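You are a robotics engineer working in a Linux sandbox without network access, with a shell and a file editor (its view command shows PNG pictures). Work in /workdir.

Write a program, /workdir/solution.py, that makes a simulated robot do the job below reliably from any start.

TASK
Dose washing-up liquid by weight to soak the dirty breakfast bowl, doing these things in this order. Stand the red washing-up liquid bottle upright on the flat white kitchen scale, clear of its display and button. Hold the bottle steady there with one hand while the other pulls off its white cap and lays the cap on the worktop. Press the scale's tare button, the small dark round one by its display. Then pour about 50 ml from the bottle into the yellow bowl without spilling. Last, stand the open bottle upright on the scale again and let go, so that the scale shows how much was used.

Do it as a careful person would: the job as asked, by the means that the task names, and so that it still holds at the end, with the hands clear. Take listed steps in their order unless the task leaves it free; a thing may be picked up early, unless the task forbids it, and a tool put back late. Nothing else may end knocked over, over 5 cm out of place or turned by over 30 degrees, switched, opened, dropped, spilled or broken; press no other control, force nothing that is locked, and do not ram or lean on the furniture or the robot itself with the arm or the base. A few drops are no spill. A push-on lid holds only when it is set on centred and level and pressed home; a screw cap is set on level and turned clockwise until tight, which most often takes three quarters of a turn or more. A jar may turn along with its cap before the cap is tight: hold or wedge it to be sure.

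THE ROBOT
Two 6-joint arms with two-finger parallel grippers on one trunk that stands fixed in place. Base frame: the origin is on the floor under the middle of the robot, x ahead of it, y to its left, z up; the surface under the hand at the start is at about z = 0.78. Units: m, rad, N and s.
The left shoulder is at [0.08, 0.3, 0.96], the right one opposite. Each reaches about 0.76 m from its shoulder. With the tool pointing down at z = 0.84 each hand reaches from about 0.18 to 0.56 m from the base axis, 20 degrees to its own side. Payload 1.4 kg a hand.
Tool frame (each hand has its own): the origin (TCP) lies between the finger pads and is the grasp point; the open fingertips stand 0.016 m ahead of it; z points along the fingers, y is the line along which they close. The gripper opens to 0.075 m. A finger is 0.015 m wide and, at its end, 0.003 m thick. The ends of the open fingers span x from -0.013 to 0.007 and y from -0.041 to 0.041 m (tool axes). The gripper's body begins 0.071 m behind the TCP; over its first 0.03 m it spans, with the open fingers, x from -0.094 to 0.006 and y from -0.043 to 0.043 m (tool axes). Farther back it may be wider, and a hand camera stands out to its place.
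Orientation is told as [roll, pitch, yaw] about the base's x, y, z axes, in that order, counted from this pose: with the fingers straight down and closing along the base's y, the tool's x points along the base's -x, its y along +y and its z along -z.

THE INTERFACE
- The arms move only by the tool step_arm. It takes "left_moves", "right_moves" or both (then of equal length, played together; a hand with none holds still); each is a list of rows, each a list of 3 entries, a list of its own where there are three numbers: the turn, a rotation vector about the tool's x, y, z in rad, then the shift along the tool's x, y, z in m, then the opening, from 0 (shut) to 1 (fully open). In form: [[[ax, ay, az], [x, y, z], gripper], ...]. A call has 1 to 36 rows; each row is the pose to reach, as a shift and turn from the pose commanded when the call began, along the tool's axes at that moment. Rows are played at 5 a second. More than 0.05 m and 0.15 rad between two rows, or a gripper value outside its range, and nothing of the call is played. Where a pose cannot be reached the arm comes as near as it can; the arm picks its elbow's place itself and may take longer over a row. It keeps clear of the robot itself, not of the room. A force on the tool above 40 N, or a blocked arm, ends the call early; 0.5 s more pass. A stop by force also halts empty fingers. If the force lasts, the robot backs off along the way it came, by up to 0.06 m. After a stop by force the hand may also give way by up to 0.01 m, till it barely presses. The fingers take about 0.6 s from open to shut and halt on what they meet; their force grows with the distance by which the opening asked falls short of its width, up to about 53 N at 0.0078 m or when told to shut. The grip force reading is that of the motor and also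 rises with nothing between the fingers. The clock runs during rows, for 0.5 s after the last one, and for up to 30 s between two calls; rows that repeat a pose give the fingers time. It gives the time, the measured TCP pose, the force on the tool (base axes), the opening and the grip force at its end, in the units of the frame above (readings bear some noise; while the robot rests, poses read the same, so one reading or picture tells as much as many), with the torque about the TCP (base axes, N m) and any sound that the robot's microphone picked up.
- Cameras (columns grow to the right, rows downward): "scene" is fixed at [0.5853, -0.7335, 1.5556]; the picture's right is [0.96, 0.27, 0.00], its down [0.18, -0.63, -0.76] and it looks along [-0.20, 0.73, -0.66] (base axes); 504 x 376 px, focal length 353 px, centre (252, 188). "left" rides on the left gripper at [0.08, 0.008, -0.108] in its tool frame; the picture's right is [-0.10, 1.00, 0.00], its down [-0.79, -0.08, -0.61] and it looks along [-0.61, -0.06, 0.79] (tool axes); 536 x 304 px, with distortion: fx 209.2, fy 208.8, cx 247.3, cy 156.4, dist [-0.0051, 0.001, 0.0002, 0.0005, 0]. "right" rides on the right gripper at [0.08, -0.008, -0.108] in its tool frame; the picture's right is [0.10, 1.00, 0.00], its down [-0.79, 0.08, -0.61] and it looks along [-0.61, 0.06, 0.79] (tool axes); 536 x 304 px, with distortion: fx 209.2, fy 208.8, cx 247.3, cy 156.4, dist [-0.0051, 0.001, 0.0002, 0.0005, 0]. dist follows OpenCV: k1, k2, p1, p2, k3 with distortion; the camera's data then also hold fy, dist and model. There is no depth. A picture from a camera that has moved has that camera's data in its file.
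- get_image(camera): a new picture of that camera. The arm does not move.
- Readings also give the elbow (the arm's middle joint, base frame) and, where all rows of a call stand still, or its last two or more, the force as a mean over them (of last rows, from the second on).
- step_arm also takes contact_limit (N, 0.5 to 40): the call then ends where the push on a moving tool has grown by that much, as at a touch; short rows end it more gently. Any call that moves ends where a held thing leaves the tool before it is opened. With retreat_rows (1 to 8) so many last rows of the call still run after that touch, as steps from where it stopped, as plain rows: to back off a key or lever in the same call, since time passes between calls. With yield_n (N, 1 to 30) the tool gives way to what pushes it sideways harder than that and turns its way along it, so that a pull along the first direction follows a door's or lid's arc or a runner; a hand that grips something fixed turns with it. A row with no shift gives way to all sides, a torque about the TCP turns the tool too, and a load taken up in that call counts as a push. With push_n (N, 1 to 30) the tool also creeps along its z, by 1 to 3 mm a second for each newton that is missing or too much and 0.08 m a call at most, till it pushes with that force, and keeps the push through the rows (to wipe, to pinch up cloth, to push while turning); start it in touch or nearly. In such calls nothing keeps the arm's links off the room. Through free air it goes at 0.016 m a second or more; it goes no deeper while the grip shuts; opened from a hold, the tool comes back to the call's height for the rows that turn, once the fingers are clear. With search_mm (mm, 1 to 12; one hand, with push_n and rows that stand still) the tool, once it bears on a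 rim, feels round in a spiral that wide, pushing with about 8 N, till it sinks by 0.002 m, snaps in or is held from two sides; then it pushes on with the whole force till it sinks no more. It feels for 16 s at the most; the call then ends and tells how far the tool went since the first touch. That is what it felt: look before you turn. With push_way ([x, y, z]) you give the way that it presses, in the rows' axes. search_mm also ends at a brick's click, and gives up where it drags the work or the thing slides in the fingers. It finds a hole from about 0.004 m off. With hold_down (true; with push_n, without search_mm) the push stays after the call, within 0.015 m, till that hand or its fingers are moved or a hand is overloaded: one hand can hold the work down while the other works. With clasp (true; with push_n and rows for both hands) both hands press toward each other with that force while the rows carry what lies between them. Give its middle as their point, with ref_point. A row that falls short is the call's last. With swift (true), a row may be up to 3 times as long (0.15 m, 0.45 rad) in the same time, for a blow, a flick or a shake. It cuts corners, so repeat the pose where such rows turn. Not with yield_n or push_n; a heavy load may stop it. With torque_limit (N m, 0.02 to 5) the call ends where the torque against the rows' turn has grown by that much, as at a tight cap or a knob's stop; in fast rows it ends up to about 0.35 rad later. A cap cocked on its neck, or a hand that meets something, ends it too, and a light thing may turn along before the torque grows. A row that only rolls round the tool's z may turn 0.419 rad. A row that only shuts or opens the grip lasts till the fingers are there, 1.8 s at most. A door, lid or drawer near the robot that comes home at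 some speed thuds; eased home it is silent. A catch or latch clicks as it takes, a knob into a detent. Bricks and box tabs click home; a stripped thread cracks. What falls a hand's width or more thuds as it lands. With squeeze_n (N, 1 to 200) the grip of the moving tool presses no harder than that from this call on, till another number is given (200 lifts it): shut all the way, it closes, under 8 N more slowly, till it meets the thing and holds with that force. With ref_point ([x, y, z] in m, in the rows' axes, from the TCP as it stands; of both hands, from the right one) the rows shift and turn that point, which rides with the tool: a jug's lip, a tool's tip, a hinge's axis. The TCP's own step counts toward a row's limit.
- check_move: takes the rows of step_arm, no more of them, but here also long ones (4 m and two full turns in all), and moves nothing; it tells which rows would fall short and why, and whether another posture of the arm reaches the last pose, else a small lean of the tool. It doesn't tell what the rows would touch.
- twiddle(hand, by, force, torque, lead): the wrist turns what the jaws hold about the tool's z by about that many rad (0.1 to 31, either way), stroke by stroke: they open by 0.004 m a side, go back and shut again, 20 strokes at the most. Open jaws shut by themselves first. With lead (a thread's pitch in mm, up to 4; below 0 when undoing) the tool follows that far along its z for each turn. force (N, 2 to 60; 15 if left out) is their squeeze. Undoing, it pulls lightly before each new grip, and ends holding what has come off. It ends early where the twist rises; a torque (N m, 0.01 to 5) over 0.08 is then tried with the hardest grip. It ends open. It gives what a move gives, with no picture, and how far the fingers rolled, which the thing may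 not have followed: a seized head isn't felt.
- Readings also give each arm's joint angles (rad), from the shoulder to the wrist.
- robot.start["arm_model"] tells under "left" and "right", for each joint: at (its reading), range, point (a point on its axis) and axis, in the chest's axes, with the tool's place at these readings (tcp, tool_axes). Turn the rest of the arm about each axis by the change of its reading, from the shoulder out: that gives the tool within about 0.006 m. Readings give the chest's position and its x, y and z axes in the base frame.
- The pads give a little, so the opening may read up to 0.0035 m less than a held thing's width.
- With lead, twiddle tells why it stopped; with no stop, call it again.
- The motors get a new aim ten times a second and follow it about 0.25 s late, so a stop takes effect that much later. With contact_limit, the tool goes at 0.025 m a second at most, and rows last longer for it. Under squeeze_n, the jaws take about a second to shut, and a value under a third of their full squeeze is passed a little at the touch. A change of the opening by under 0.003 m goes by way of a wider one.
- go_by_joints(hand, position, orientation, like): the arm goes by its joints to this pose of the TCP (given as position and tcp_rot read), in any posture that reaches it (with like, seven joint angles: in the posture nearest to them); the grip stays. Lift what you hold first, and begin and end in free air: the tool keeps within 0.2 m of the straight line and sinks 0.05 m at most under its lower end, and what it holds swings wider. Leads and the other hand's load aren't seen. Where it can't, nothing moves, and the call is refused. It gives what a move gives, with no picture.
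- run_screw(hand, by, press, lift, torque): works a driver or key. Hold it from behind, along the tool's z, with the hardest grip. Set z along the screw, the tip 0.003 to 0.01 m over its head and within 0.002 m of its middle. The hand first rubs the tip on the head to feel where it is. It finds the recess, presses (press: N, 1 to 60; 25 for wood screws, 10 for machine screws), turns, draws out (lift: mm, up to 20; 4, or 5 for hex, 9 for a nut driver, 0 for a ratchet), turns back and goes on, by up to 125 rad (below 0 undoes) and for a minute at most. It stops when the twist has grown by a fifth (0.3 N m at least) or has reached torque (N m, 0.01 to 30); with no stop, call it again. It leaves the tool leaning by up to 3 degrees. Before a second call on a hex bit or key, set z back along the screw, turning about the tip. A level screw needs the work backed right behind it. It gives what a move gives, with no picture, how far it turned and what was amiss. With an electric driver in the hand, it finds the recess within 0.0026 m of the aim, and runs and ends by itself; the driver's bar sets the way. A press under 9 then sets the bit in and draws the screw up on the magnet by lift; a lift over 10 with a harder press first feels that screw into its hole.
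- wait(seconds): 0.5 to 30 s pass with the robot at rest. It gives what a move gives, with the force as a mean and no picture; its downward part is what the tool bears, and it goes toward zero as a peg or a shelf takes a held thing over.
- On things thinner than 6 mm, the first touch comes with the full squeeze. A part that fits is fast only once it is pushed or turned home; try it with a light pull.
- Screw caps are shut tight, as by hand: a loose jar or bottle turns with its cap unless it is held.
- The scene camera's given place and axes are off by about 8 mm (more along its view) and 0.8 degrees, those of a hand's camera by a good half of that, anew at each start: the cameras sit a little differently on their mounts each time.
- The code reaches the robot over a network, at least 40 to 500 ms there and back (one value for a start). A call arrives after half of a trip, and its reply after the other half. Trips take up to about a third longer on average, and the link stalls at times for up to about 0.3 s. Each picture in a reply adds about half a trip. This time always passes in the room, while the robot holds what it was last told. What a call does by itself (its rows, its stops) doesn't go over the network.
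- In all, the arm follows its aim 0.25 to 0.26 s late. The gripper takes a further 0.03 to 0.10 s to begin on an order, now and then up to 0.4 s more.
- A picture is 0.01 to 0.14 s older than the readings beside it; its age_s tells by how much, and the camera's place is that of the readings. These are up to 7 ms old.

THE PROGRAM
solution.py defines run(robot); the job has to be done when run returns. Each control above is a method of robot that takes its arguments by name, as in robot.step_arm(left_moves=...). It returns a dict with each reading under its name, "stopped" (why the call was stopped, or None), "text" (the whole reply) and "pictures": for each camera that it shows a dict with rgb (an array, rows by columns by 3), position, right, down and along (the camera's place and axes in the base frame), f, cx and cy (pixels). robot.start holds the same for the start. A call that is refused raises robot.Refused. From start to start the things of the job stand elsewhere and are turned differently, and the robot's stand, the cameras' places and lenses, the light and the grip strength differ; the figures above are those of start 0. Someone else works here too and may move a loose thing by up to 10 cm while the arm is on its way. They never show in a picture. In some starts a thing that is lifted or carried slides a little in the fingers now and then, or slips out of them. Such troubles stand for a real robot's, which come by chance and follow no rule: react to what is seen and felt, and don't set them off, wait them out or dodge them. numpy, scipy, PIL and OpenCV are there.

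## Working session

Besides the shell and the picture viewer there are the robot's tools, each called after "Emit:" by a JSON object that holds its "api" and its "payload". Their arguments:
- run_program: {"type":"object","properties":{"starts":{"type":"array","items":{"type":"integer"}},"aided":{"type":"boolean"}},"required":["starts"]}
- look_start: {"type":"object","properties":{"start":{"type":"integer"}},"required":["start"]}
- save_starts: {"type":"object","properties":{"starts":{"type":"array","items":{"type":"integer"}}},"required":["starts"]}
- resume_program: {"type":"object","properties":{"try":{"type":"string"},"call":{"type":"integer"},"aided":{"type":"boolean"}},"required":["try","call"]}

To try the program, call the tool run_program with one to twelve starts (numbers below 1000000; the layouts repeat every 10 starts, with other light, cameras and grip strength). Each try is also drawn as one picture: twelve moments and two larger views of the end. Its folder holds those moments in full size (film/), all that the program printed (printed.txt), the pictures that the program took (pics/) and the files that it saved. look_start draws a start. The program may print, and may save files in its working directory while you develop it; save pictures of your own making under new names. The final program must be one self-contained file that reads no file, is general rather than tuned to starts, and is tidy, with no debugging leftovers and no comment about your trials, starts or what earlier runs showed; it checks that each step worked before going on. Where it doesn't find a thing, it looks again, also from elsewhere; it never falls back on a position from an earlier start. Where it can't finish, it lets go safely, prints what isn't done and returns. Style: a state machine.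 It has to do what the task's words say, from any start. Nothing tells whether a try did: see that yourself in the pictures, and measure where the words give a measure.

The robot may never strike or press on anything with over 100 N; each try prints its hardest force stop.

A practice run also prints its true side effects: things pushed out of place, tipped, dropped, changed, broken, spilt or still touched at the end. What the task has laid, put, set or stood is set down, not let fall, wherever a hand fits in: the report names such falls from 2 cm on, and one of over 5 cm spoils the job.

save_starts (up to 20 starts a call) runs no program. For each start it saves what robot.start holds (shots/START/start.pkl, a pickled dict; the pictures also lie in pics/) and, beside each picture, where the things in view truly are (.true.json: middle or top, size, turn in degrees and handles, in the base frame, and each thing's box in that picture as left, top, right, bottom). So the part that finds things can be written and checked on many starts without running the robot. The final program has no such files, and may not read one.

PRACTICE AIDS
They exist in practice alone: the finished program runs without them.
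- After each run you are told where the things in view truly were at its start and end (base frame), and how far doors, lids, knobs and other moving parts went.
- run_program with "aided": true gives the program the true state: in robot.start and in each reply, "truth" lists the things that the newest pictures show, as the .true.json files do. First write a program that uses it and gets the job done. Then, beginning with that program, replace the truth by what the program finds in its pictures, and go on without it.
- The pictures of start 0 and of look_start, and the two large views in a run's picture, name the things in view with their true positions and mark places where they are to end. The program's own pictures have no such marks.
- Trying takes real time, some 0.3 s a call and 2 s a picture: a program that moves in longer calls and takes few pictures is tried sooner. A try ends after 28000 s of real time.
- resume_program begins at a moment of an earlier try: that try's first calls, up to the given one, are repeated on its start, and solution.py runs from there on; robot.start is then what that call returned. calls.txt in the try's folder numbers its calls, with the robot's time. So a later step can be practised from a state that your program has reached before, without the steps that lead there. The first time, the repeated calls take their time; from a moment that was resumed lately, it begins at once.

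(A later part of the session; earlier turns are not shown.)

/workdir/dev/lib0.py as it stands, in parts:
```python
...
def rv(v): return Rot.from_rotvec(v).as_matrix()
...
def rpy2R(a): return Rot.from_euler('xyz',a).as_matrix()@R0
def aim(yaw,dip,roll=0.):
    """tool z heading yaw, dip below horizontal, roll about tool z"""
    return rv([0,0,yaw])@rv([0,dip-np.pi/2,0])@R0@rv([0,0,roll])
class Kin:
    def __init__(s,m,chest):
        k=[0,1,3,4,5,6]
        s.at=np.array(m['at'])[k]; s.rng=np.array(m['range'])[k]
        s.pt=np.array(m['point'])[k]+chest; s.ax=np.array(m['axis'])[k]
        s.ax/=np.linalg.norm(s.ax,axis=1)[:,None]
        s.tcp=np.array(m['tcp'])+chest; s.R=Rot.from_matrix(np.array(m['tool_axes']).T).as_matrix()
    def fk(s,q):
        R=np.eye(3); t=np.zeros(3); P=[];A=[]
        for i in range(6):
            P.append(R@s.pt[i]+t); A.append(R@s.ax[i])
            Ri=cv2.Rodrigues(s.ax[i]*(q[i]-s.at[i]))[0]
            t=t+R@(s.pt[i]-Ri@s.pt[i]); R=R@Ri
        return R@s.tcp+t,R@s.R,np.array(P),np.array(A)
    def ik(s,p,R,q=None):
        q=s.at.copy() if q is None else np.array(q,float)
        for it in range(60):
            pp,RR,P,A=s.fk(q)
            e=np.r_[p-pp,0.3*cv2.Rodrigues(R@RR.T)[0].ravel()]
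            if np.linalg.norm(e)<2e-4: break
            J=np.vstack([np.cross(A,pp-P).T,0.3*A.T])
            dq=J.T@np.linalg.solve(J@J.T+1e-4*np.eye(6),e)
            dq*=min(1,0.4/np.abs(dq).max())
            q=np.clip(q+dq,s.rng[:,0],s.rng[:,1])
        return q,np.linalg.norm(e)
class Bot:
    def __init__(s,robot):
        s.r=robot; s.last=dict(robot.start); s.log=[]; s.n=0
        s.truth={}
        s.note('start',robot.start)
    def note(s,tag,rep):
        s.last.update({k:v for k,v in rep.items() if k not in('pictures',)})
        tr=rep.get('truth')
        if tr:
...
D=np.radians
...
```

View /workdir/dev/a.png

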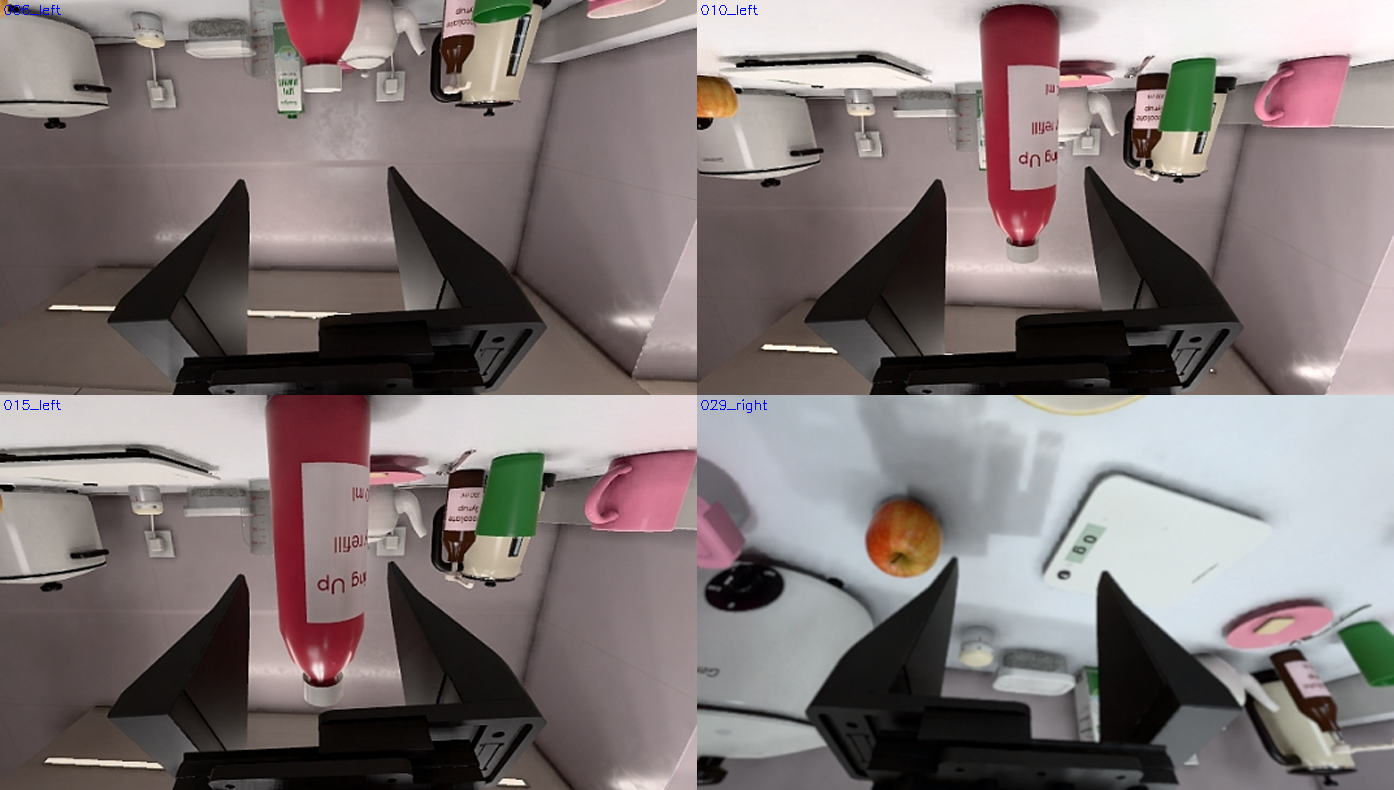

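```bash
cd /workdir && cat > dev/kin.py <<'E'
class Kin:
    """yaw, shoulder, elbow, wrist pitch, wrist bend, roll"""
    def __init__(s,m,chest):
        k=[0,1,3,4,5,6]
        at=np.array(m['at'])[k]; rng=np.array(m['range'])[k]; pt=np.array(m['point'])[k]+chest; ax=np.array(m['axis'])[k]
        tcp=np.array(m['tcp'])+chest; R=np.array(m['tool_axes']).T
        W=pt[5]+ax[5]*np.dot(pt[4]-pt[5],ax[5])
        s.root=np.array([pt[0][0],pt[0][1],pt[1][2]]); s.l0=np.linalg.norm(pt[1]-s.root)
        s.l1=np.linalg.norm(pt[2]-pt[1]); s.l2=np.linalg.norm(pt[3]-pt[2]); s.l3=np.linalg.norm(W-pt[3])
        s.W=R.T@(W-tcp)
        s.off=np.zeros(6); s.lo=rng[:,0].copy(); s.hi=rng[:,1].copy()
        q=s.ik(tcp,R); s.off[1:4]=at[1:4]-q[1:4]
        s.lo[4]-=np.pi/2; s.hi[4]-=np.pi/2; s.lo[0],s.hi[0]=-2.5,2.5
    def ik(s,p,R):
        w=p+R@s.W-s.root; yaw=np.arctan2(w[1],w[0]); Z=rv([0,0,yaw]); Rl=Z.T@R; z=Rl[:,2]
        th=np.arctan2(z[0],z[2])
        if th<-1.0: th+=2*np.pi
        bend=np.arcsin(np.clip(z[1],-1,1))
        Q=(rv([0,th,0])@rv([-bend,0,0])).T@Rl; roll=np.arctan2(Q[1,0],Q[0,0])
        a=np.hypot(w[0],w[1])-s.l0-s.l3*np.sin(th); b=w[2]-s.l3*np.cos(th)
        c=(a*a+b*b-s.l1**2-s.l2**2)/(2*s.l1*s.l2)
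        if abs(c)>1: return None
        e=np.arccos(c); sh=np.arctan2(a,b)-np.arctan2(s.l2*np.sin(e),s.l1+s.l2*np.cos(e))
        return np.array([yaw,sh,e,th-sh-e,bend,roll])+s.off
    def chain(s,q):
        yaw,sh,e,wp,bend,roll=q-s.off; Z=rv([0,0,yaw]); d=lambda a: Z@[np.sin(a),0,np.cos(a)]
        S=s.root+s.l0*Z[:,0]; E=S+s.l1*d(sh); J=E+s.l2*d(sh+e); W=J+s.l3*d(sh+e+wp)
        R=Z@rv([0,sh+e+wp,0])@rv([-bend,0,0])@rv([0,0,roll])
        return [S,E,J,W],W-R@s.W,R
    def fk(s,q): return s.chain(q)[1:]
    def margin(s,p,R):
        q=s.ik(np.array(p,float),R)
        if q is None: return -9
        return min((q-s.lo).min(),(s.hi-q).min(),q[2]-s.off[2]-0.2)
E
python3 - <<'E'
import re
s=open('/workdir/dev/lib0.py').read()
a=s.index('class Kin:'); b=s.index('class Bot:')
open('/workdir/dev/lib0.py','w').write(s[:a]+open('/workdir/dev/kin.py').read()+s[b:])
E
cat > dev/t1.py <<'E'
import sys; sys.path.insert(0,'dev')
from lib0 import *
np.set_printoptions(precision=4,suppress=True,linewidth=160)
L=pickle.load(open('/workdir/runs/002_start4/log.pkl','rb'))
K={h:Kin(L[0]['arm_model'][h],np.array(L[0]['chest position'])) for h in('left','right')}
k=K['left']; print(k.root,k.l0,k.l1,k.l2,k.l3,k.W,k.off)
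for d in L[::6]:
    for h in K:
        st=d['state']; p=np.array(st[h+'_position']); R=rpy2R(st[h+'_tcp_rot']); q=K[h].ik(p,R)
        if q is not None: print(h,q,st[h+'_joint angles'],np.abs(K[h].fk(q)[0]-p).max().round(5))
print(L[-2]['truth'][0], L[-2]['pictures']['right'].keys())
for z in (0.80,0.85,0.89,0.92,0.96,1.0,1.05,1.1,1.2):
    print(z,end=': ')
    for r in (0.2,0.25,0.3,0.35,0.4,0.5,0.55,0.6,0.65,0.68,0.72):
        ok=[d for d in range(-20,130) if k.margin([0.06+r,0.3,z],aim(0,D(d)))>0.05]
        print(r,(ok[0],ok[-1]) if ok else None,end=' ')
    print()
E
python3 dev/t1.py
```

```text
[0.0599 0.3001 0.9599] 0.020000249998437525 0.2640077650373186 0.2522541971900567 0.07402272799034038 [-0.044  -0.     -0.1662] [ 0.     -0.0001  0.2402 -0.2401  0.      0.    ]
left [ 0.0078  0.1374  2.065   0.9351 -0.      0.0038] [-0.009, 0.138, 0.0, 2.065, 0.935, 1.571, -0.005] 0.0
right [-0.0046  0.4664  1.6301  1.0452 -0.007  -0.0046] [-0.005, 0.466, 0.0, 1.63, 1.045, 1.578, -0.005] 0.0
left [-0.0323 -0.4934  3.0569 -0.642  -0.0095  0.0009] [0.031, -0.492, 0.0, 3.056, -0.641, 1.56, -0.002] 0.0
right [-0.0062  0.4437  1.1709  1.532  -0.007  -0.0042] [-0.007, 0.443, 0.0, 1.173, 1.531, 1.578, -0.005] 0.0
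left [-0.0383 -0.0588  2.8922 -0.9139  0.001  -0.0018] [0.038, -0.059, 0.0, 2.894, -0.915, 1.571, 0.002] 0.0
right [-0.0062  0.4438  1.1704  1.5324 -0.007  -0.0042] [-0.007, 0.443, 0.0, 1.173, 1.531, 1.578, -0.005] 0.0
left [-0.0417 -0.0562  2.8924 -0.9186  0.0042 -0.003 ] [0.042, -0.059, 0.0, 2.892, -0.915, 1.576, 0.003] 0.0
right [0.1771 0.7828 0.6695 1.5373 0.0011 0.0387] [0.178, 0.78, 0.0, 0.675, 1.534, 1.571, 0.04] 0.0
left [-0.0416 -0.0575  2.8912 -0.9162  0.0041 -0.0029] [0.042, -0.059, 0.0, 2.892, -0.916, 1.576, 0.003] 0.0
{'name': 'washing-up liquid bottle', 'centre': [0.476, 0.284, 0.885], 'size': [0.066, 0.064, 0.21], 'yaw': -67.0, 'tilt': 0, 'foot_top_z': [0.78, 0.99]} dict_keys(['position', 'right', 'down', 'along', 'f', 'cx', 'cy', 'fy', 'dist', 'model', 'age_s', 'rgb'])
0.8: 0.2 (55, 129) 0.25 (45, 129) 0.3 (32, 126) 0.35 (23, 117) 0.4 (18, 107) 0.5 (9, 85) 0.55 (3, 73) 0.6 (-3, 62) 0.65 (-11, 50) 0.68 (-19, 42) 0.72 (-20, 29) 
0.85: 0.2 (45, 129) 0.25 (38, 128) 0.3 (28, 120) 0.35 (16, 111) 0.4 (12, 103) 0.5 (4, 82) 0.55 (-1, 71) 0.6 (-6, 59) 0.65 (-14, 48) 0.68 (-20, 40) 0.72 (-20, 28) 
0.89: 0.2 (33, 129) 0.25 (30, 121) 0.3 (23, 114) 0.35 (9, 106) 0.4 (7, 99) 0.5 (0, 79) 0.55 (-4, 68) 0.6 (-9, 57) 0.65 (-16, 45) 0.68 (-20, 38) 0.72 (-20, 27) 
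0.92: 0.2 (24, 121) 0.25 (23, 115) 0.3 (18, 108) 0.35 (5, 102) 0.4 (3, 95) 0.5 (-3, 77) 0.55 (-7, 66) 0.6 (-12, 55) 0.65 (-19, 43) 0.68 (-20, 36) 0.72 (-20, 25) 
0.96: 0.2 (20, 109) 0.25 (14, 105) 0.3 (10, 100) 0.35 (-1, 95) 0.4 (-3, 89) 0.5 (-8, 72) 0.55 (-11, 62) 0.6 (-16, 51) 0.65 (-20, 40) 0.68 (-20, 33) 0.72 (-20, 22) 
1.0: 0.2 (15, 96) 0.25 (4, 95) 0.3 (2, 92) 0.35 (-8, 88) 0.4 (-9, 83) 0.5 (-13, 67) 0.55 (-16, 57) 0.6 (-20, 47) 0.65 (-20, 36) 0.68 (-20, 29) 0.72 (-20, 18) 
1.05: 0.2 (7, 81) 0.25 (-8, 82) 0.3 (-10, 81) 0.35 (-18, 78) 0.4 (-17, 74) 0.5 (-19, 60) 0.55 (-20, 50) 0.6 (-20, 41) 0.65 (-20, 30) 0.68 (-20, 24) 0.72 (-20, 13) 
1.1: 0.2 (-2, 67) 0.25 (-20, 70) 0.3 (-20, 70) 0.35 (-20, 69) 0.4 (-20, 65) 0.5 (-20, 52) 0.55 (-20, 43) 0.6 (-20, 34) 0.65 (-20, 24) 0.68 (-20, 17) 0.72 (-20, 6) 
1.2: 0.2 (-20, 45) 0.25 (-20, 49) 0.3 (-20, 50) 0.35 (-20, 49) 0.4 (-20, 46) 0.5 (-20, 34) 0.55 (-20, 26) 0.6 (-20, 18) 0.65 (-20, 8) 0.68 (-20, 1) 0.72 (-20, -12) 
```

```bash
cd /workdir && python3 - <<'E'
import cv2,pickle,numpy as np
ims=[]
for s,box in [(16,(220,170,380,340)),(13,(150,190,320,350)),(8,(130,250,290,376)),(6,(170,220,330,370)),(15,(235,235,385,376)),(0,(160,170,310,320))]:
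    im=pickle.load(open(f'shots/{s}/start.pkl','rb'))['pictures']['scene']['rgb'][box[1]:box[3],box[0]:box[2],::-1]
    im=(255*(im/255.)**0.5).astype(np.uint8)
    im=cv2.resize(im,None,fx=2.8,fy=2.8,interpolation=cv2.INTER_CUBIC)
    ims.append(cv2.copyMakeBorder(im,0,480-im.shape[0],0,480-im.shape[1],0))
cv2.imwrite('dev/a.png',np.vstack([np.hstack(ims[:3]),np.hstack(ims[3:])]))
print(cv2.imread('runs/002_start4/film/05_10s.png').shape)
E
```

```text
(400, 640, 3)
```

View /workdir/dev/a.png

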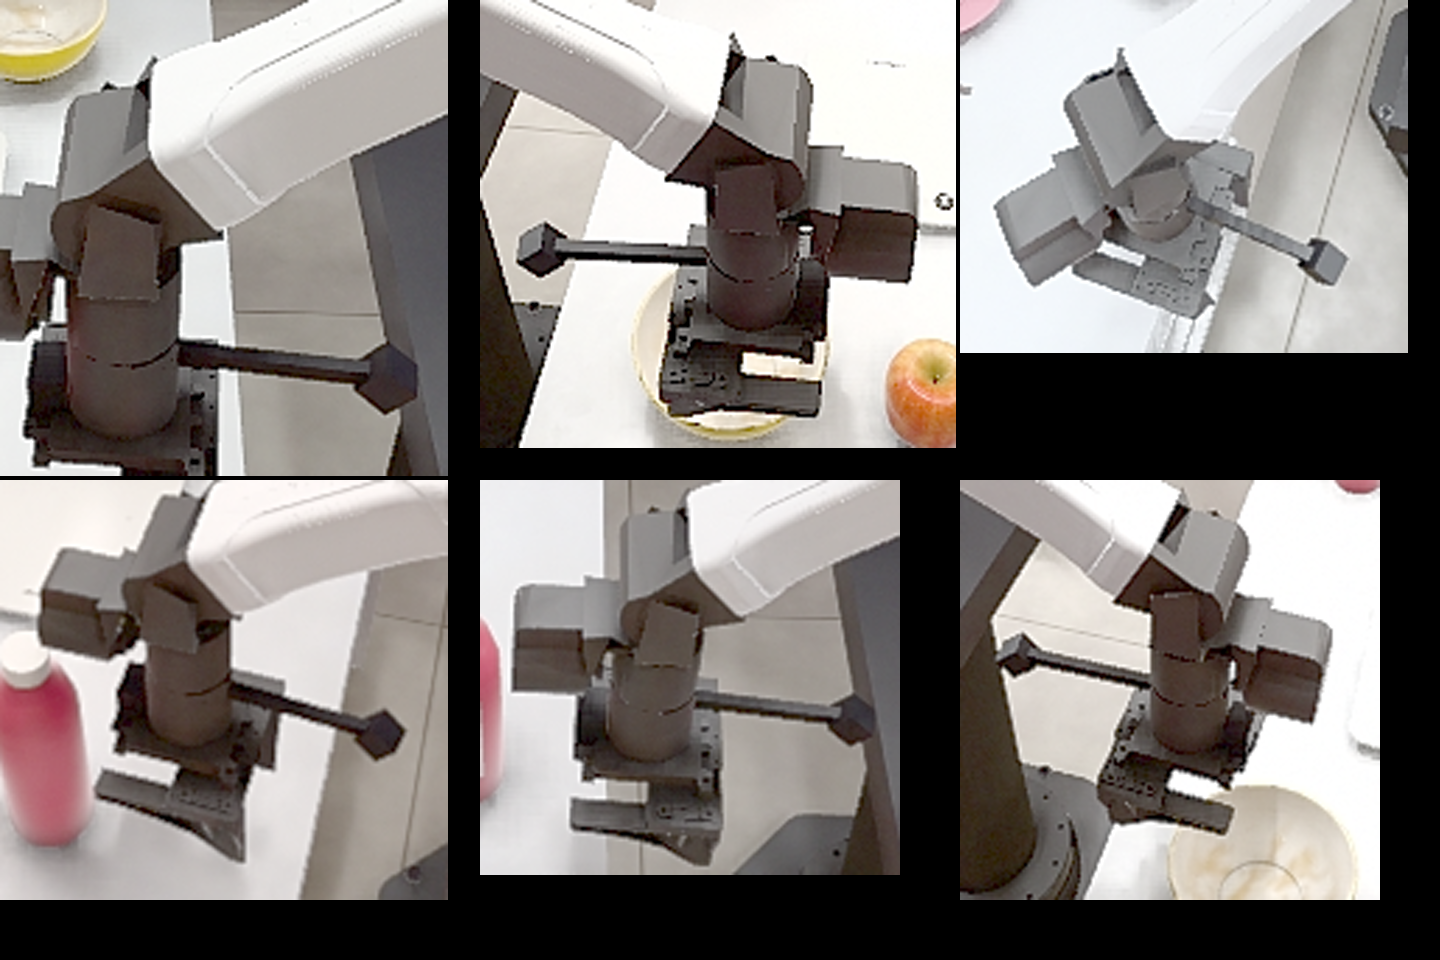

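```bash
cd /workdir && cat > dev/cam.py <<'E'
class View:
    def __init__(s,pic):
        s.rgb=np.asarray(pic['rgb']); s.p=np.array(pic['position'],float)
        s.R=Rot.from_matrix(np.array([pic['right'],pic['down'],pic['along']],float).T).as_matrix()
        s.K=np.array([[pic['f'],0,pic['cx']],[0,pic.get('fy',pic['f']),pic['cy']],[0,0,1.]])
        s.K[:2,2]-=0.5
        s.dist=np.array(pic['dist'],float) if 'dist' in pic else np.zeros(5)
    def project(s,P):
        c=(np.asarray(P,float)-s.p)@s.R; z=np.maximum(c[...,2],1e-3); x,y=c[...,0]/z,c[...,1]/z
        k1,k2,p1,p2,_=s.dist; r=np.minimum(x*x+y*y,3); g=1+k1*r+k2*r*r
        return np.stack([(x*g+2*p1*x*y+p2*(r+2*x*x))*s.K[0,0]+s.K[0,2],(y*g+p1*(r+2*y*y)+2*p2*x*y)*s.K[1,1]+s.K[1,2]],-1)
    def rays(s,uv):
        uv=np.asarray(uv,float); n=cv2.undistortPoints(uv.reshape(-1,1,2),s.K,s.dist).reshape(-1,2)
        d=np.c_[n,np.ones(len(n))]@s.R.T
        return (d/np.linalg.norm(d,axis=1)[:,None]).reshape(uv.shape[:-1]+(3,))
    def on_level(s,uv,z):
        d=s.rays(uv); return s.p+d*((z-s.p[2])/d[...,2:])
E
cat dev/cam.py >> dev/lib0.py
cat > dev/t2.py <<'E'
import sys; sys.path.insert(0,'dev')
from lib0 import *
from scipy.optimize import least_squares
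np.set_printoptions(precision=4,suppress=True,linewidth=160)
L=pickle.load(open('/workdir/runs/002_start4/log.pkl','rb'))
V=[View(d['pictures']['left']) for d in L if d['tag'].startswith('img left')]
ims=[cv2.resize(v.rgb[0:260,170:330,::-1],None,fx=3.5,fy=3.5,interpolation=cv2.INTER_CUBIC) for v in V]
cv2.imwrite('dev/a.png',np.hstack(ims))
B=np.array([0.476,0.284])
for v in V:
    f=v.rgb.astype(float); red=(f[...,0]-f[...,1]); m=red/(f[...,0]+10)>0.6
    print('view',v.p)
    for y in range(0,240,6):
        xs=np.nonzero(m[y,200:290])[0]
        if len(xs)<3: continue
        a,b=xs[0]+200-0.5,xs[-1]+200+0.5
        d=v.rays([[a,y],[b,y]]); az=np.arctan2(d[:,1],d[:,0]); dist=np.linalg.norm(B-v.p[:2])
        r=dist*np.sin((az[1]-az[0])/2); h=v.p[2]+np.sqrt(dist**2-r*r)*(d[:,2]/np.hypot(d[:,0],d[:,1])).mean()-0.78
        print(y,round(h,4),round(r,4),round(np.degrees(az.mean()-np.arctan2(*(B-v.p[:2])[::-1])),2),end=' | ')
    print()
E
python3 dev/t2.py
```

```text
view [0.2181 0.3009 1.0174]
0 0.148 0.0291 1.39 | 6 0.1532 0.0288 1.16 | 12 0.1586 0.028 1.05 | 18 0.1641 0.0266 1.05 | 24 0.1696 0.0257 0.94 | 30 0.1752 0.0238 0.82 | 36 0.1808 0.0196 0.7 | 42 0.1866 0.0159 0.71 | 48 0.1925 0.0128 0.58 | 
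view [0.221  0.3014 0.8574]
6 -0.0066 0.0197 1.64 | 12 -0.0008 0.0256 1.65 | 18 0.0046 0.0263 1.43 | 24 0.0101 0.0249 1.44 | 30 0.0157 0.0246 1.22 | 36 0.0214 0.0248 1.11 | 42 0.0271 0.0244 0.88 | 48 0.033 0.0246 0.76 | 54 0.0371 0.0061 -3.31 | 60 0.0431 0.0067 -3.58 | 66 0.0494 0.0073 -3.61 | 72 0.0556 0.0079 -3.89 | 78 0.062 0.0085 -4.17 | 84 0.0684 0.0086 -4.33 | 90 0.075 0.0092 -4.62 | 96 0.0816 0.0093 -4.79 | 102 0.0884 0.0094 -4.96 | 108 0.0954 0.01 -4.99 | 114 0.1024 0.0101 -5.17 | 120 0.111 0.0318 -0.48 | 126 0.1168 0.0097 -5.39 | 132 0.1241 0.0098 -5.57 | 138 0.1317 0.0105 -5.61 | 144 0.1406 0.0305 -1.04 | 150 0.1483 0.0307 -1.19 | 156 0.1562 0.0298 -1.34 | 162 0.1648 0.025 -0.92 | 168 0.1733 0.022 -0.93 | 174 0.1818 0.0163 -1.52 | 180 0.1905 0.0125 -1.69 | 186 0.1993 0.0107 -1.7 | 
view [0.278  0.2983 0.8458]
0 -0.0019 0.0267 1.38 | 6 0.0023 0.0268 1.73 | 12 0.0063 0.0255 1.63 | 18 0.0105 0.0248 1.53 | 24 0.0146 0.0254 1.07 | 30 0.019 0.0248 1.19 | 36 0.0233 0.0246 0.72 | 42 0.0278 0.0252 0.72 | 48 0.0323 0.025 0.73 | 54 0.0349 0.0064 -5.07 | 60 0.0396 0.0069 -5.11 | 66 0.0444 0.0074 -5.4 | 72 0.0493 0.007 -5.45 | 78 0.0542 0.0075 -5.74 | 84 0.0591 0.008 -6.05 | 90 0.0642 0.0089 -6.22 | 96 0.0693 0.0094 -6.53 | 102 0.0746 0.0095 -6.72 | 108 0.0799 0.0096 -6.91 | 114 0.0853 0.0096 -7.1 | 120 0.0909 0.0102 -7.16 | 126 0.0965 0.0098 -7.23 | 132 0.1022 0.0099 -7.43 | 138 0.108 0.0095 -7.5 | 144 0.1148 0.0207 -4.48 | 150 0.1207 0.0209 -4.66 | 156 0.1261 0.0097 -7.85 | 162 0.1323 0.0098 -8.06 | 168 0.1387 0.0099 -7.99 | 174 0.1461 0.0307 -1.92 | 180 0.1526 0.0305 -2.23 | 186 0.16 0.0268 -1.53 | 192 0.1671 0.0245 -1.85 | 198 0.1744 0.02 -2.48 | 204 0.1818 0.0165 -2.83 | 210 0.191 0.0027 -0.23 | 216 0.1983 0.0027 -1.02 | 222 0.205 0.0082 -3.1 | 
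```

View /workdir/dev/a.png

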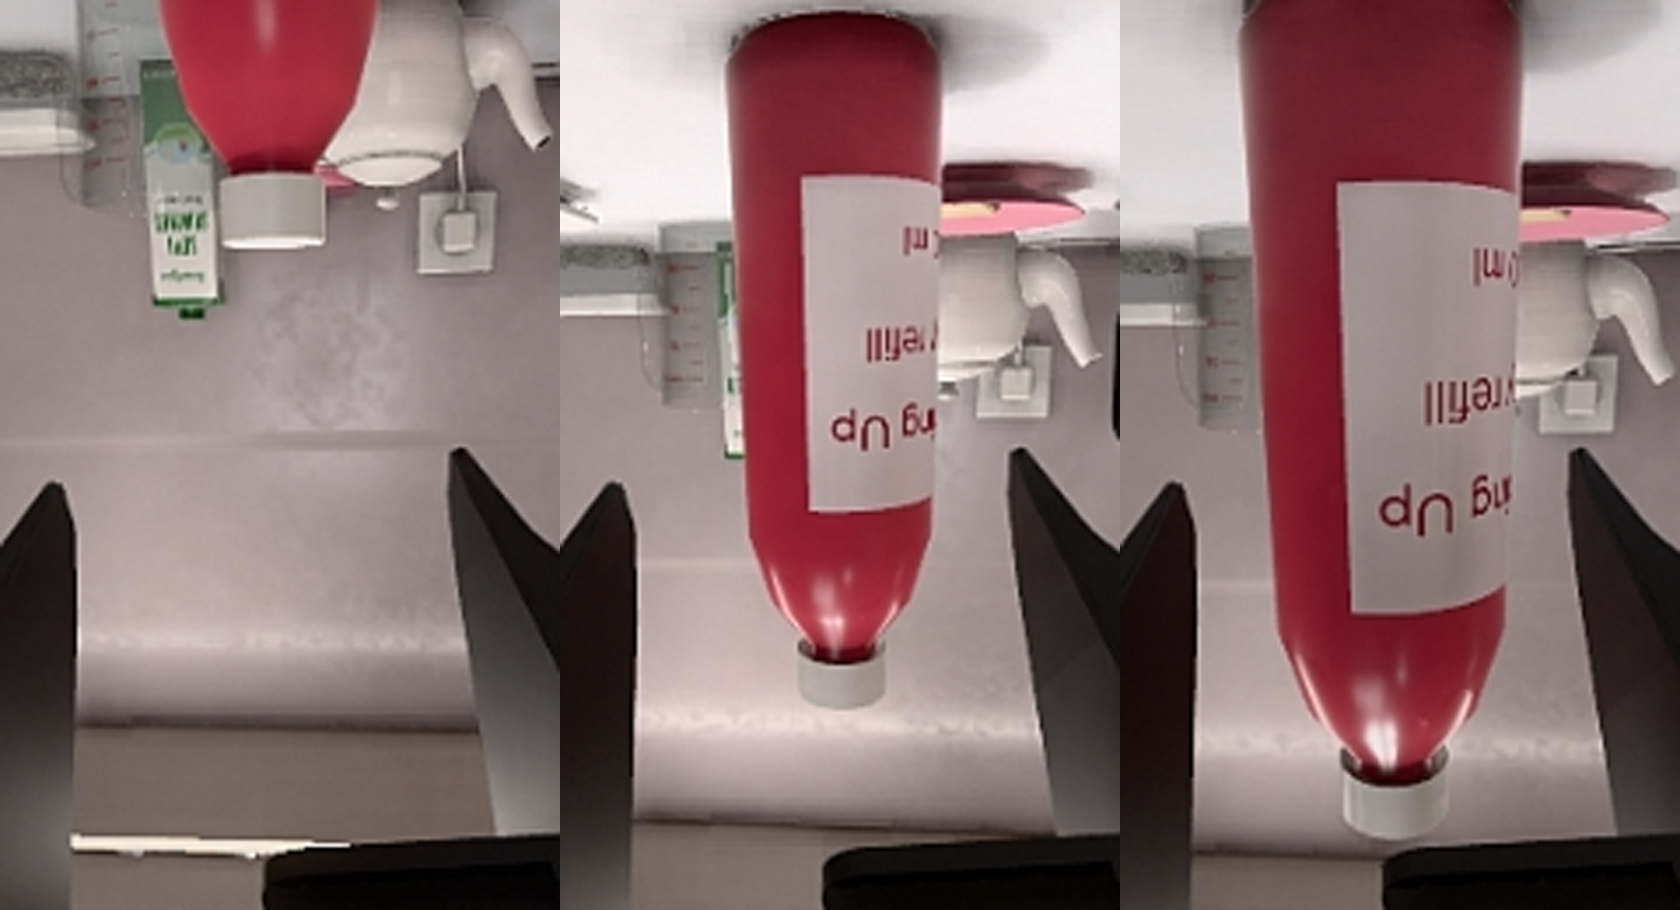

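```bash
cd /workdir && cat > dev/t3.py <<'E'
import sys; sys.path.insert(0,'dev')
from lib0 import *
np.set_printoptions(precision=4,suppress=True,linewidth=160)
T={}
for h in('left','right'):
    T[h]=[]
    for s in range(20):
        d=pickle.load(open(f'shots/{s}/start.pkl','rb')); v=View(d['pictures'][h]); g=v.rgb.max(2)
        m=(g<85).astype(np.uint8); n,lab=cv2.connectedComponents(m); m=lab==lab[295,260]
        t=[]
        for a,b in((165,215),(280,330)):
            ys,xs=np.nonzero(m[105:160,a:b]); 
            if len(ys)==0: t+=[0,0]; continue
            k=ys<=ys.min()+1; t+=[xs[k].mean()+a,ys.min()+104.5]
        T[h].append(t)
    T[h]=np.array(T[h]); print(h,'\n',T[h].T.round(1)); med=np.median(T[h],0); print(med, np.hypot(T[h][:,2]-T[h][:,0],T[h][:,3]-T[h][:,1]).round(1))
    p=np.array(d[h+'_position']); R=rpy2R(d[h+'_tcp_rot']); c=R.T@(v.p-p); r=v.rays(med.reshape(2,2))@R
    print(c,R.T@v.R, c+r*((0.016-c[2])/r[:,2:]))
L=pickle.load(open('/workdir/runs/002_start4/log.pkl','rb'))
dd=[d for d in L if d['tag'].startswith('img right')][-2:]+[d for d in L if d['tag'].startswith('img left')][:1]
ims=[]
for d in dd:
    im=list(d['pictures'].values())[0]['rgb'][110:304,70:440,::-1]; im=(255*(im/255.)**0.5).astype(np.uint8)
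    ims.append(cv2.resize(im,None,fx=2,fy=2,interpolation=cv2.INTER_CUBIC))
cv2.imwrite('dev/a.png',np.vstack([np.hstack(ims[:2]),np.hstack([ims[2],ims[2]*0])]))
E
python3 dev/t3.py
```

```text
left 
 [[186.  190.5 195.4 190.  184.9 193.5 182.4 192.5 187.9 194.5 188.3 191.2 182.5 178.7 188.6 208.6 184.2 194.  187.5 192. ]
 [139.5 139.5 132.5 141.5 136.5 134.5 134.5 140.5 138.5 139.5 139.5 131.5 132.5 133.5 145.5 127.5 133.5 134.5 132.5 138.5]
 [303.5 306.  308.5 299.  300.7 310.  299.2 301.  306.  306.2 307.5 303.1 304.5 293.1 311.3 302.5 299.6 311.  306.2 308.1]
 [128.5 129.5 122.5 131.5 127.5 123.5 125.5 131.5 128.5 129.5 129.5 122.5 122.5 122.5 136.5 120.5 122.5 123.5 122.5 128.5]]
[189.3125 135.5    305.25   126.5   ] [118.  115.9 113.5 109.5 116.2 117.  117.2 108.9 118.6 112.2 119.6 112.3 122.4 114.9 123.   94.2 115.9 117.5 119.1 116.6]
[ 0.0798  0.0073 -0.1072] [[-0.0978 -0.7872 -0.6089]
 [ 0.9952 -0.0775 -0.0596]
 [-0.0003 -0.6118  0.791 ]] [[ 0.0066 -0.0398  0.016 ]
 [ 0.006   0.0396  0.016 ]]
right 
 [[189.9 186.5 186.  195.5 197.  189.5 190.3 213.2 185.5 187.3 181.5 193.5 190.6 192.5 184.4 177.5 183.  200.2 193.  189.6]
 [124.5 121.5 121.5 129.5 124.5 129.5 123.5 123.5 130.5 127.5 125.5 130.5 125.5 119.5 118.5 127.5 123.5 126.5 127.5 131.5]
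 [306.  304.1 304.  302.  313.4 300.3 310.9 297.6 303.5 300.2 299.  306.  309.8 316.1 297.8 299.  299.  308.  303.5 304.6]
 [135.5 131.5 131.5 139.5 133.5 139.5 134.5 136.5 140.5 138.5 135.5 141.5 136.5 130.5 129.5 138.5 134.5 135.5 136.5 142.5]]
[189.7411 125.5    303.75   136.    ] [116.7 118.1 118.4 107.  116.8 111.2 121.   85.3 118.4 113.4 117.9 113.  119.7 124.1 113.9 122.  116.5 108.2 110.9 115.5]
[ 0.0797 -0.0074 -0.1082] [[ 0.0974 -0.7876 -0.6085]
 [ 0.9952  0.0768  0.0599]
 [-0.0005 -0.6114  0.7913]] [[ 0.0063 -0.0388  0.016 ]
 [ 0.0055  0.0399  0.016 ]]
```

View /workdir/dev/a.png

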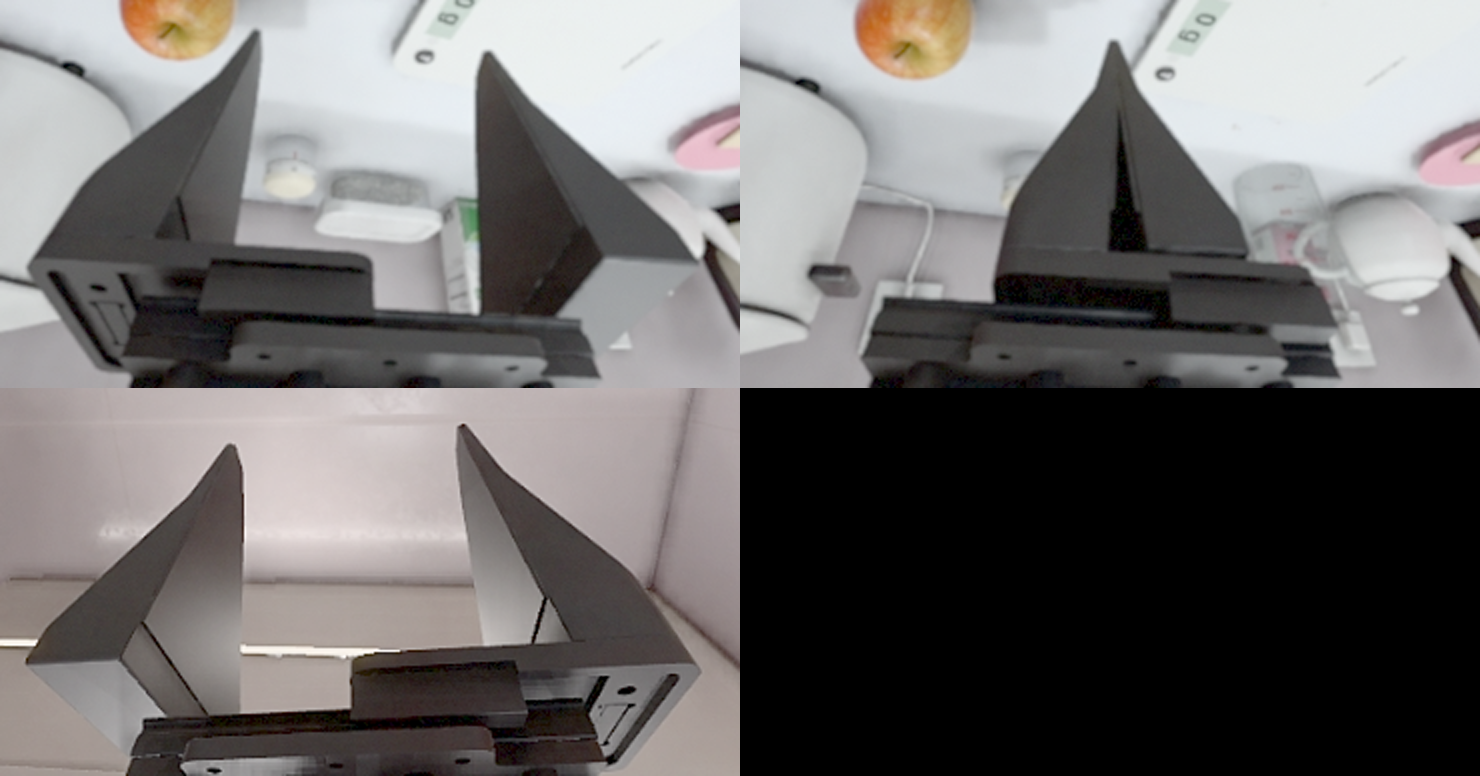

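```bash
cd /workdir && cat > dev/t4.py <<'E'
import sys; sys.path.insert(0,'dev')
from lib0 import *
from scipy.optimize import least_squares
from scipy.ndimage import map_coordinates, gaussian_filter1d
np.set_printoptions(precision=4,suppress=True,linewidth=160)
def toolview(pic,h):
    v=View(pic); s=1 if h=='left' else -1
    v.p=np.array([0.08,0.008*s,-0.108]); v.R=Rot.from_matrix(np.array([[-0.0976*s,0.9952,0],[-0.7874,-0.077*s,-0.6116],[-0.6087,-0.0597*s,0.7911]]).T).as_matrix(); return v
L=pickle.load(open('/workdir/runs/002_start4/log.pkl','rb'))
pic=[d for d in L if d['tag'].startswith('img left')][0]['pictures']['left']; v=toolview(pic,'left')
g=v.rgb.mean(2)
for y in range(130,256,5):
    xs=np.nonzero(g[y,60:440]<95)[0]+60
    for x in (xs[0]-.5,xs[-1]+.5):
        r=v.rays([x,y]); print((x,y),(v.p+r*(0.006-v.p[0])/r[0])[1:],end='   ')
    l=xs[xs<240]; rr=xs[xs>240]
    if len(l):
        r=v.rays([l[-1]+.5,y]); print((v.p+r*(-0.0375-v.p[1])/r[1])[[0,2]],end='   ')
    r=v.rays([rr[0]-.5,y]); print((v.p+r*(0.0375-v.p[1])/r[1])[[0,2]])
E
python3 dev/t4.py | sed 's/np.float64//g'
```

```text
((59.5), 130) [-0.1575  0.0438]   ((418.5), 130) [0.1042 0.0006]   [ 0.0541 -0.0569]   [-0.0025  0.0259]
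((59.5), 135) [-0.1507  0.0349]   ((417.5), 135) [ 0.1005 -0.0044]   [ 0.053  -0.0579]   [-0.0063  0.0249]
((59.5), 140) [-0.1445  0.0266]   ((416.5), 140) [ 0.097  -0.0092]   [0.0084 0.007 ]   [-0.0101  0.0239]
((59.5), 145) [-0.1388  0.019 ]   ((416.5), 145) [ 0.0942 -0.0138]   [0.0051 0.006 ]   [-0.014   0.0229]
((59.5), 150) [-0.1335  0.012 ]   ((415.5), 150) [ 0.0911 -0.018 ]   [0.0017 0.005 ]   [-0.0156  0.0186]
((59.5), 155) [-0.1285  0.0055]   ((415.5), 155) [ 0.0886 -0.0221]   [-0.0017  0.0039]   [-0.0195  0.0175]
((59.5), 160) [-0.124  -0.0005]   ((415.5), 160) [ 0.0862 -0.026 ]   [-0.0039  0.0012]   [-0.021   0.0133]
((59.5), 165) [-0.1197 -0.0061]   ((418.5), 165) [ 0.0853 -0.0298]   [-0.0061 -0.0014]   [-0.0224  0.0092]
((59.5), 170) [-0.1157 -0.0114]   ((419.5), 170) [ 0.0836 -0.0333]   [-0.0082 -0.004 ]   [-0.0263  0.0081]
((59.5), 175) [-0.112  -0.0163]   ((425.5), 175) [ 0.084  -0.0368]   [-0.0103 -0.0066]   [-0.0277  0.0041]
((59.5), 180) [-0.1085 -0.0209]   ((433.5), 180) [ 0.0852 -0.0402]   [-0.0124 -0.0092]   [-0.029   0.0002]
((59.5), 185) [-0.1053 -0.0253]   ((437.5), 185) [ 0.0848 -0.0433]   [-0.0144 -0.0118]   [-0.0303 -0.0035]
((59.5), 190) [-0.1022 -0.0293]   ((439.5), 190) [ 0.0837 -0.0462]   [-0.0165 -0.0143]   [-0.0341 -0.0047]
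((59.5), 195) [-0.0993 -0.0332]   ((439.5), 195) [ 0.0818 -0.0489]   [-0.0185 -0.0168]   [-0.0353 -0.0084]
((59.5), 200) [-0.0965 -0.0368]   ((439.5), 200) [ 0.0801 -0.0514]   [-0.0205 -0.0193]   [-0.0364 -0.0119]
((59.5), 205) [-0.0939 -0.0403]   ((439.5), 205) [ 0.0784 -0.0538]   [-0.2394  0.1536]   [ 0.2964 -0.2851]
((59.5), 210) [-0.0914 -0.0436]   ((439.5), 210) [ 0.0768 -0.0562]   [-0.2418  0.1435]   [ 0.2978 -0.2781]
((59.5), 215) [-0.0891 -0.0467]   ((439.5), 215) [ 0.0752 -0.0584]   [-0.0248 -0.0276]   [-0.0074 -0.0458]
((59.5), 220) [-0.0869 -0.0496]   ((439.5), 220) [ 0.0737 -0.0606]   [-0.0267 -0.0299]   [-0.001  -0.0532]
((59.5), 225) [-0.0848 -0.0524]   ((439.5), 225) [ 0.0723 -0.0626]   [-0.0286 -0.0322]   [ 0.0024 -0.0579]
((59.5), 230) [-0.0827 -0.0551]   ((439.5), 230) [ 0.0709 -0.0646]   [-0.0245 -0.0383]   [-0.0007 -0.0582]
((88.5), 235) [-0.067  -0.0584]   ((439.5), 235) [ 0.0696 -0.0665]   [-0.0223 -0.0429]   [-0.0519 -0.0292]
((59.5), 240) [-0.079  -0.0601]   ((439.5), 240) [ 0.0683 -0.0684]   [-0.0214 -0.0464]   [ 0.9843 -0.6365]
((59.5), 245) [-0.0772 -0.0624]   ((439.5), 245) [ 0.067  -0.0702]   [-0.2561  0.0812]   [ 0.3258 -0.2461]
((59.5), 250) [-0.0755 -0.0646]   ((439.5), 250) [ 0.0659 -0.0719]   [-0.036  -0.0442]   [ 0.3491 -0.2521]
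((59.5), 255) [-0.0739 -0.0668]   ((439.5), 255) [ 0.0647 -0.0735]   [-0.0377 -0.0464]   [ 0.3497 -0.2455]
```

```bash
cd /workdir && cat > dev/t4.py <<'E'
import sys; sys.path.insert(0,'dev')
from lib0 import *
import copy
from scipy.optimize import least_squares
np.set_printoptions(precision=4,suppress=True,linewidth=160)
def toolview(pic,h):
    v=View(pic); s=1 if h=='left' else -1
    v.p=np.array([0.08,0.008*s,-0.108]); v.R=Rot.from_matrix(np.array([[-0.0976*s,0.9952,0],[-0.7874,-0.077*s,-0.6116],[-0.6087,-0.0597*s,0.7911]]).T).as_matrix(); return v
L=pickle.load(open('/workdir/runs/002_start4/log.pkl','rb'))
pic=[d for d in L if d['tag'].startswith('img left')][0]['pictures']['left']; v=toolview(pic,'left')
def onx(uv): r=v.rays(uv); return v.p+r*((0.006-v.p[0])/r[:,:1])
def ony(uv,y): r=v.rays(uv); return v.p+r*((y-v.p[1])/r[:,1:2])
# polylines with background on their left side (image coords, going along)
A=onx([(85,243),(92.5,233.5),(172.5,158),(183.5,139)]); At=onx([(184.8,137.4),(186.4,137.4)])
Ai=ony([(190.8,152),(190,215)],-0.0375)
Bi=ony([(306,190),(298.2,138)],0.0375); Bt=onx([(300,128),(301.6,128)]); B=onx([(304,130),(321.5,155),(387.5,199),(417,245)])
lines=[A,At,Ai,Bi,Bt,B]
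def samples(lines):
    P=[];T=[]
    for l in lines:
        for a,b in zip(l[:-1],l[1:]):
            for t in (0.15,0.38,0.62,0.85): P.append(a+(b-a)*t); T.append((b-a)/np.linalg.norm(b-a))
    return np.array(P),np.array(T)
def moved(v,x):
    w=copy.copy(v); w.p=v.p+x[:3]; w.R=rv(x[3:])@v.R; return w
def fit(v,s,lines):
    P,T=samples(lines); P=P*[1,s,1]; T=T*[1,s,1]; g=v.rgb.astype(np.float32).mean(2); x=np.zeros(6)
    best=None
    uv=v.project(P); t=v.project(P+1e-4*T)-uv; n=s*np.c_[t[:,1],-t[:,0]]; n/=np.linalg.norm(n,axis=1)[:,None]
    G=np.stack(np.meshgrid(np.arange(-12,13,1.5),np.arange(-12,13,1.5),np.arange(-18,19,2)),-1).reshape(-1,3)*1e-3@v.R.T
    U=v.project(P[None]-G[:,None]).astype(np.float32); gl=np.clip(g,30,130); n=n.astype(np.float32)
    sc=(cv2.remap(gl,U+3*n,None,1)-cv2.remap(gl,U-3*n,None,1)).mean(1); x[:3]=G[sc.argmax()]
    for w in (5,3):
        uv=moved(v,x).project(P); o=np.arange(-w-1,w+1.01,0.25)
        pr=cv2.remap(g,(uv[:,None]+o[None,:,None]*n[:,None]).astype(np.float32),None,cv2.INTER_CUBIC)
        d=pr[:,8:]-pr[:,:-8]; k=d.argmax(1); ok=d.max(1)>15; E=uv+o[4:-4][k][:,None]*n
        f=lambda x: np.r_[(((moved(v,x).project(P)-E)*n).sum(1))[ok]/0.5,x[:3]/0.008,x[3:]/0.005]
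        r=least_squares(f,x,loss='soft_l1',x_scale=0.003); x=r.x
    return x,E,n,ok,np.median(np.abs(r.fun[:-6]))*0.5
data=[(toolview(pickle.load(open(f'shots/{k}/start.pkl','rb'))['pictures'][h],h),s) for k in range(20) for h,s in(('left',1),('right',-1))]
free=[[1,2],[1,2],[0,2],[0,2],[1,2],[1,2]]
for it in range(5):
    F=[fit(v_,s,lines) for v_,s in data]
    X=np.array([f[0]*[1,s,1,s,1,s] for f,(v_,s) in zip(F,data)]); print('mean',X.mean(0),'sd',X.std(0),'res',np.mean([f[4] for f in F]),np.max([f[4] for f in F]))
    mu=X.mean(0)
    def build(p):
        out=[];i=0
        for l,fr in zip(lines,free):
            m=l.copy(); m[:,fr]+=p[i:i+2*len(l)].reshape(-1,2); i+=2*len(l); out.append(m)
        return out
    def res(p):
        P,_=samples(build(p))
        return np.concatenate([(((moved(v_,f[0]-mu*[1,s,1,s,1,s]).project(P*[1,s,1])-f[1])*f[2]).sum(1))[f[3]]/0.5 for f,(v_,s) in zip(F,data)]+[p/0.0007])
    lines=build(least_squares(res,np.zeros(2*sum(map(len,lines))),loss='soft_l1',x_scale=1e-3).x)
for l in lines: print((l*1e3).round(1).tolist())
print((X[:,:3]@v.R).std(0))
E
python3 dev/t4.py
```

```text
mean [ 0.0004 -0.0024 -0.0028 -0.0004 -0.0002 -0.004 ] sd [0.0037 0.0028 0.0044 0.0032 0.0035 0.003 ] res 0.7987925970259312 0.9894842548599565
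mean [-0.0003  0.0003  0.0014  0.001   0.0014  0.0026] sd [0.0036 0.0029 0.0042 0.0034 0.0038 0.0041] res 0.43878104976720234 0.7159260754873871
mean [-0.0001  0.0003 -0.      0.0016  0.0022  0.0019] sd [0.0037 0.0028 0.0043 0.0039 0.0044 0.002 ] res 0.18095455650980422 0.2622613715745923
mean [ 0.0001 -0.0001  0.0001 -0.0005 -0.0011 -0.0007] sd [0.0037 0.0028 0.0043 0.004  0.0046 0.0022] res 0.11537370162929443 0.230956093940912
mean [ 0.     -0.      0.     -0.0002 -0.0002 -0.0002] sd [0.0037 0.0028 0.0043 0.004  0.0045 0.0022] res 0.12688789980139448 0.2514979597071907
[[6.0, -63.3, -63.8], [6.0, -63.7, -54.2], [6.0, -45.6, -11.2], [6.0, -41.5, 12.2]]
[[6.0, -41.6, 11.5], [6.0, -41.1, 14.1]]
[[-9.3, -37.5, 8.7], [-28.9, -37.5, -18.3]]
[[-24.7, 37.5, -9.9], [5.0, 37.5, 19.5]]
[[6.0, 37.0, 11.8], [6.0, 38.3, 15.7]]
[[6.0, 41.6, 10.8], [6.0, 45.5, -11.2], [6.0, 61.7, -49.7], [6.0, 61.7, -66.8]]
[0.0028 0.0024 0.0051]
```

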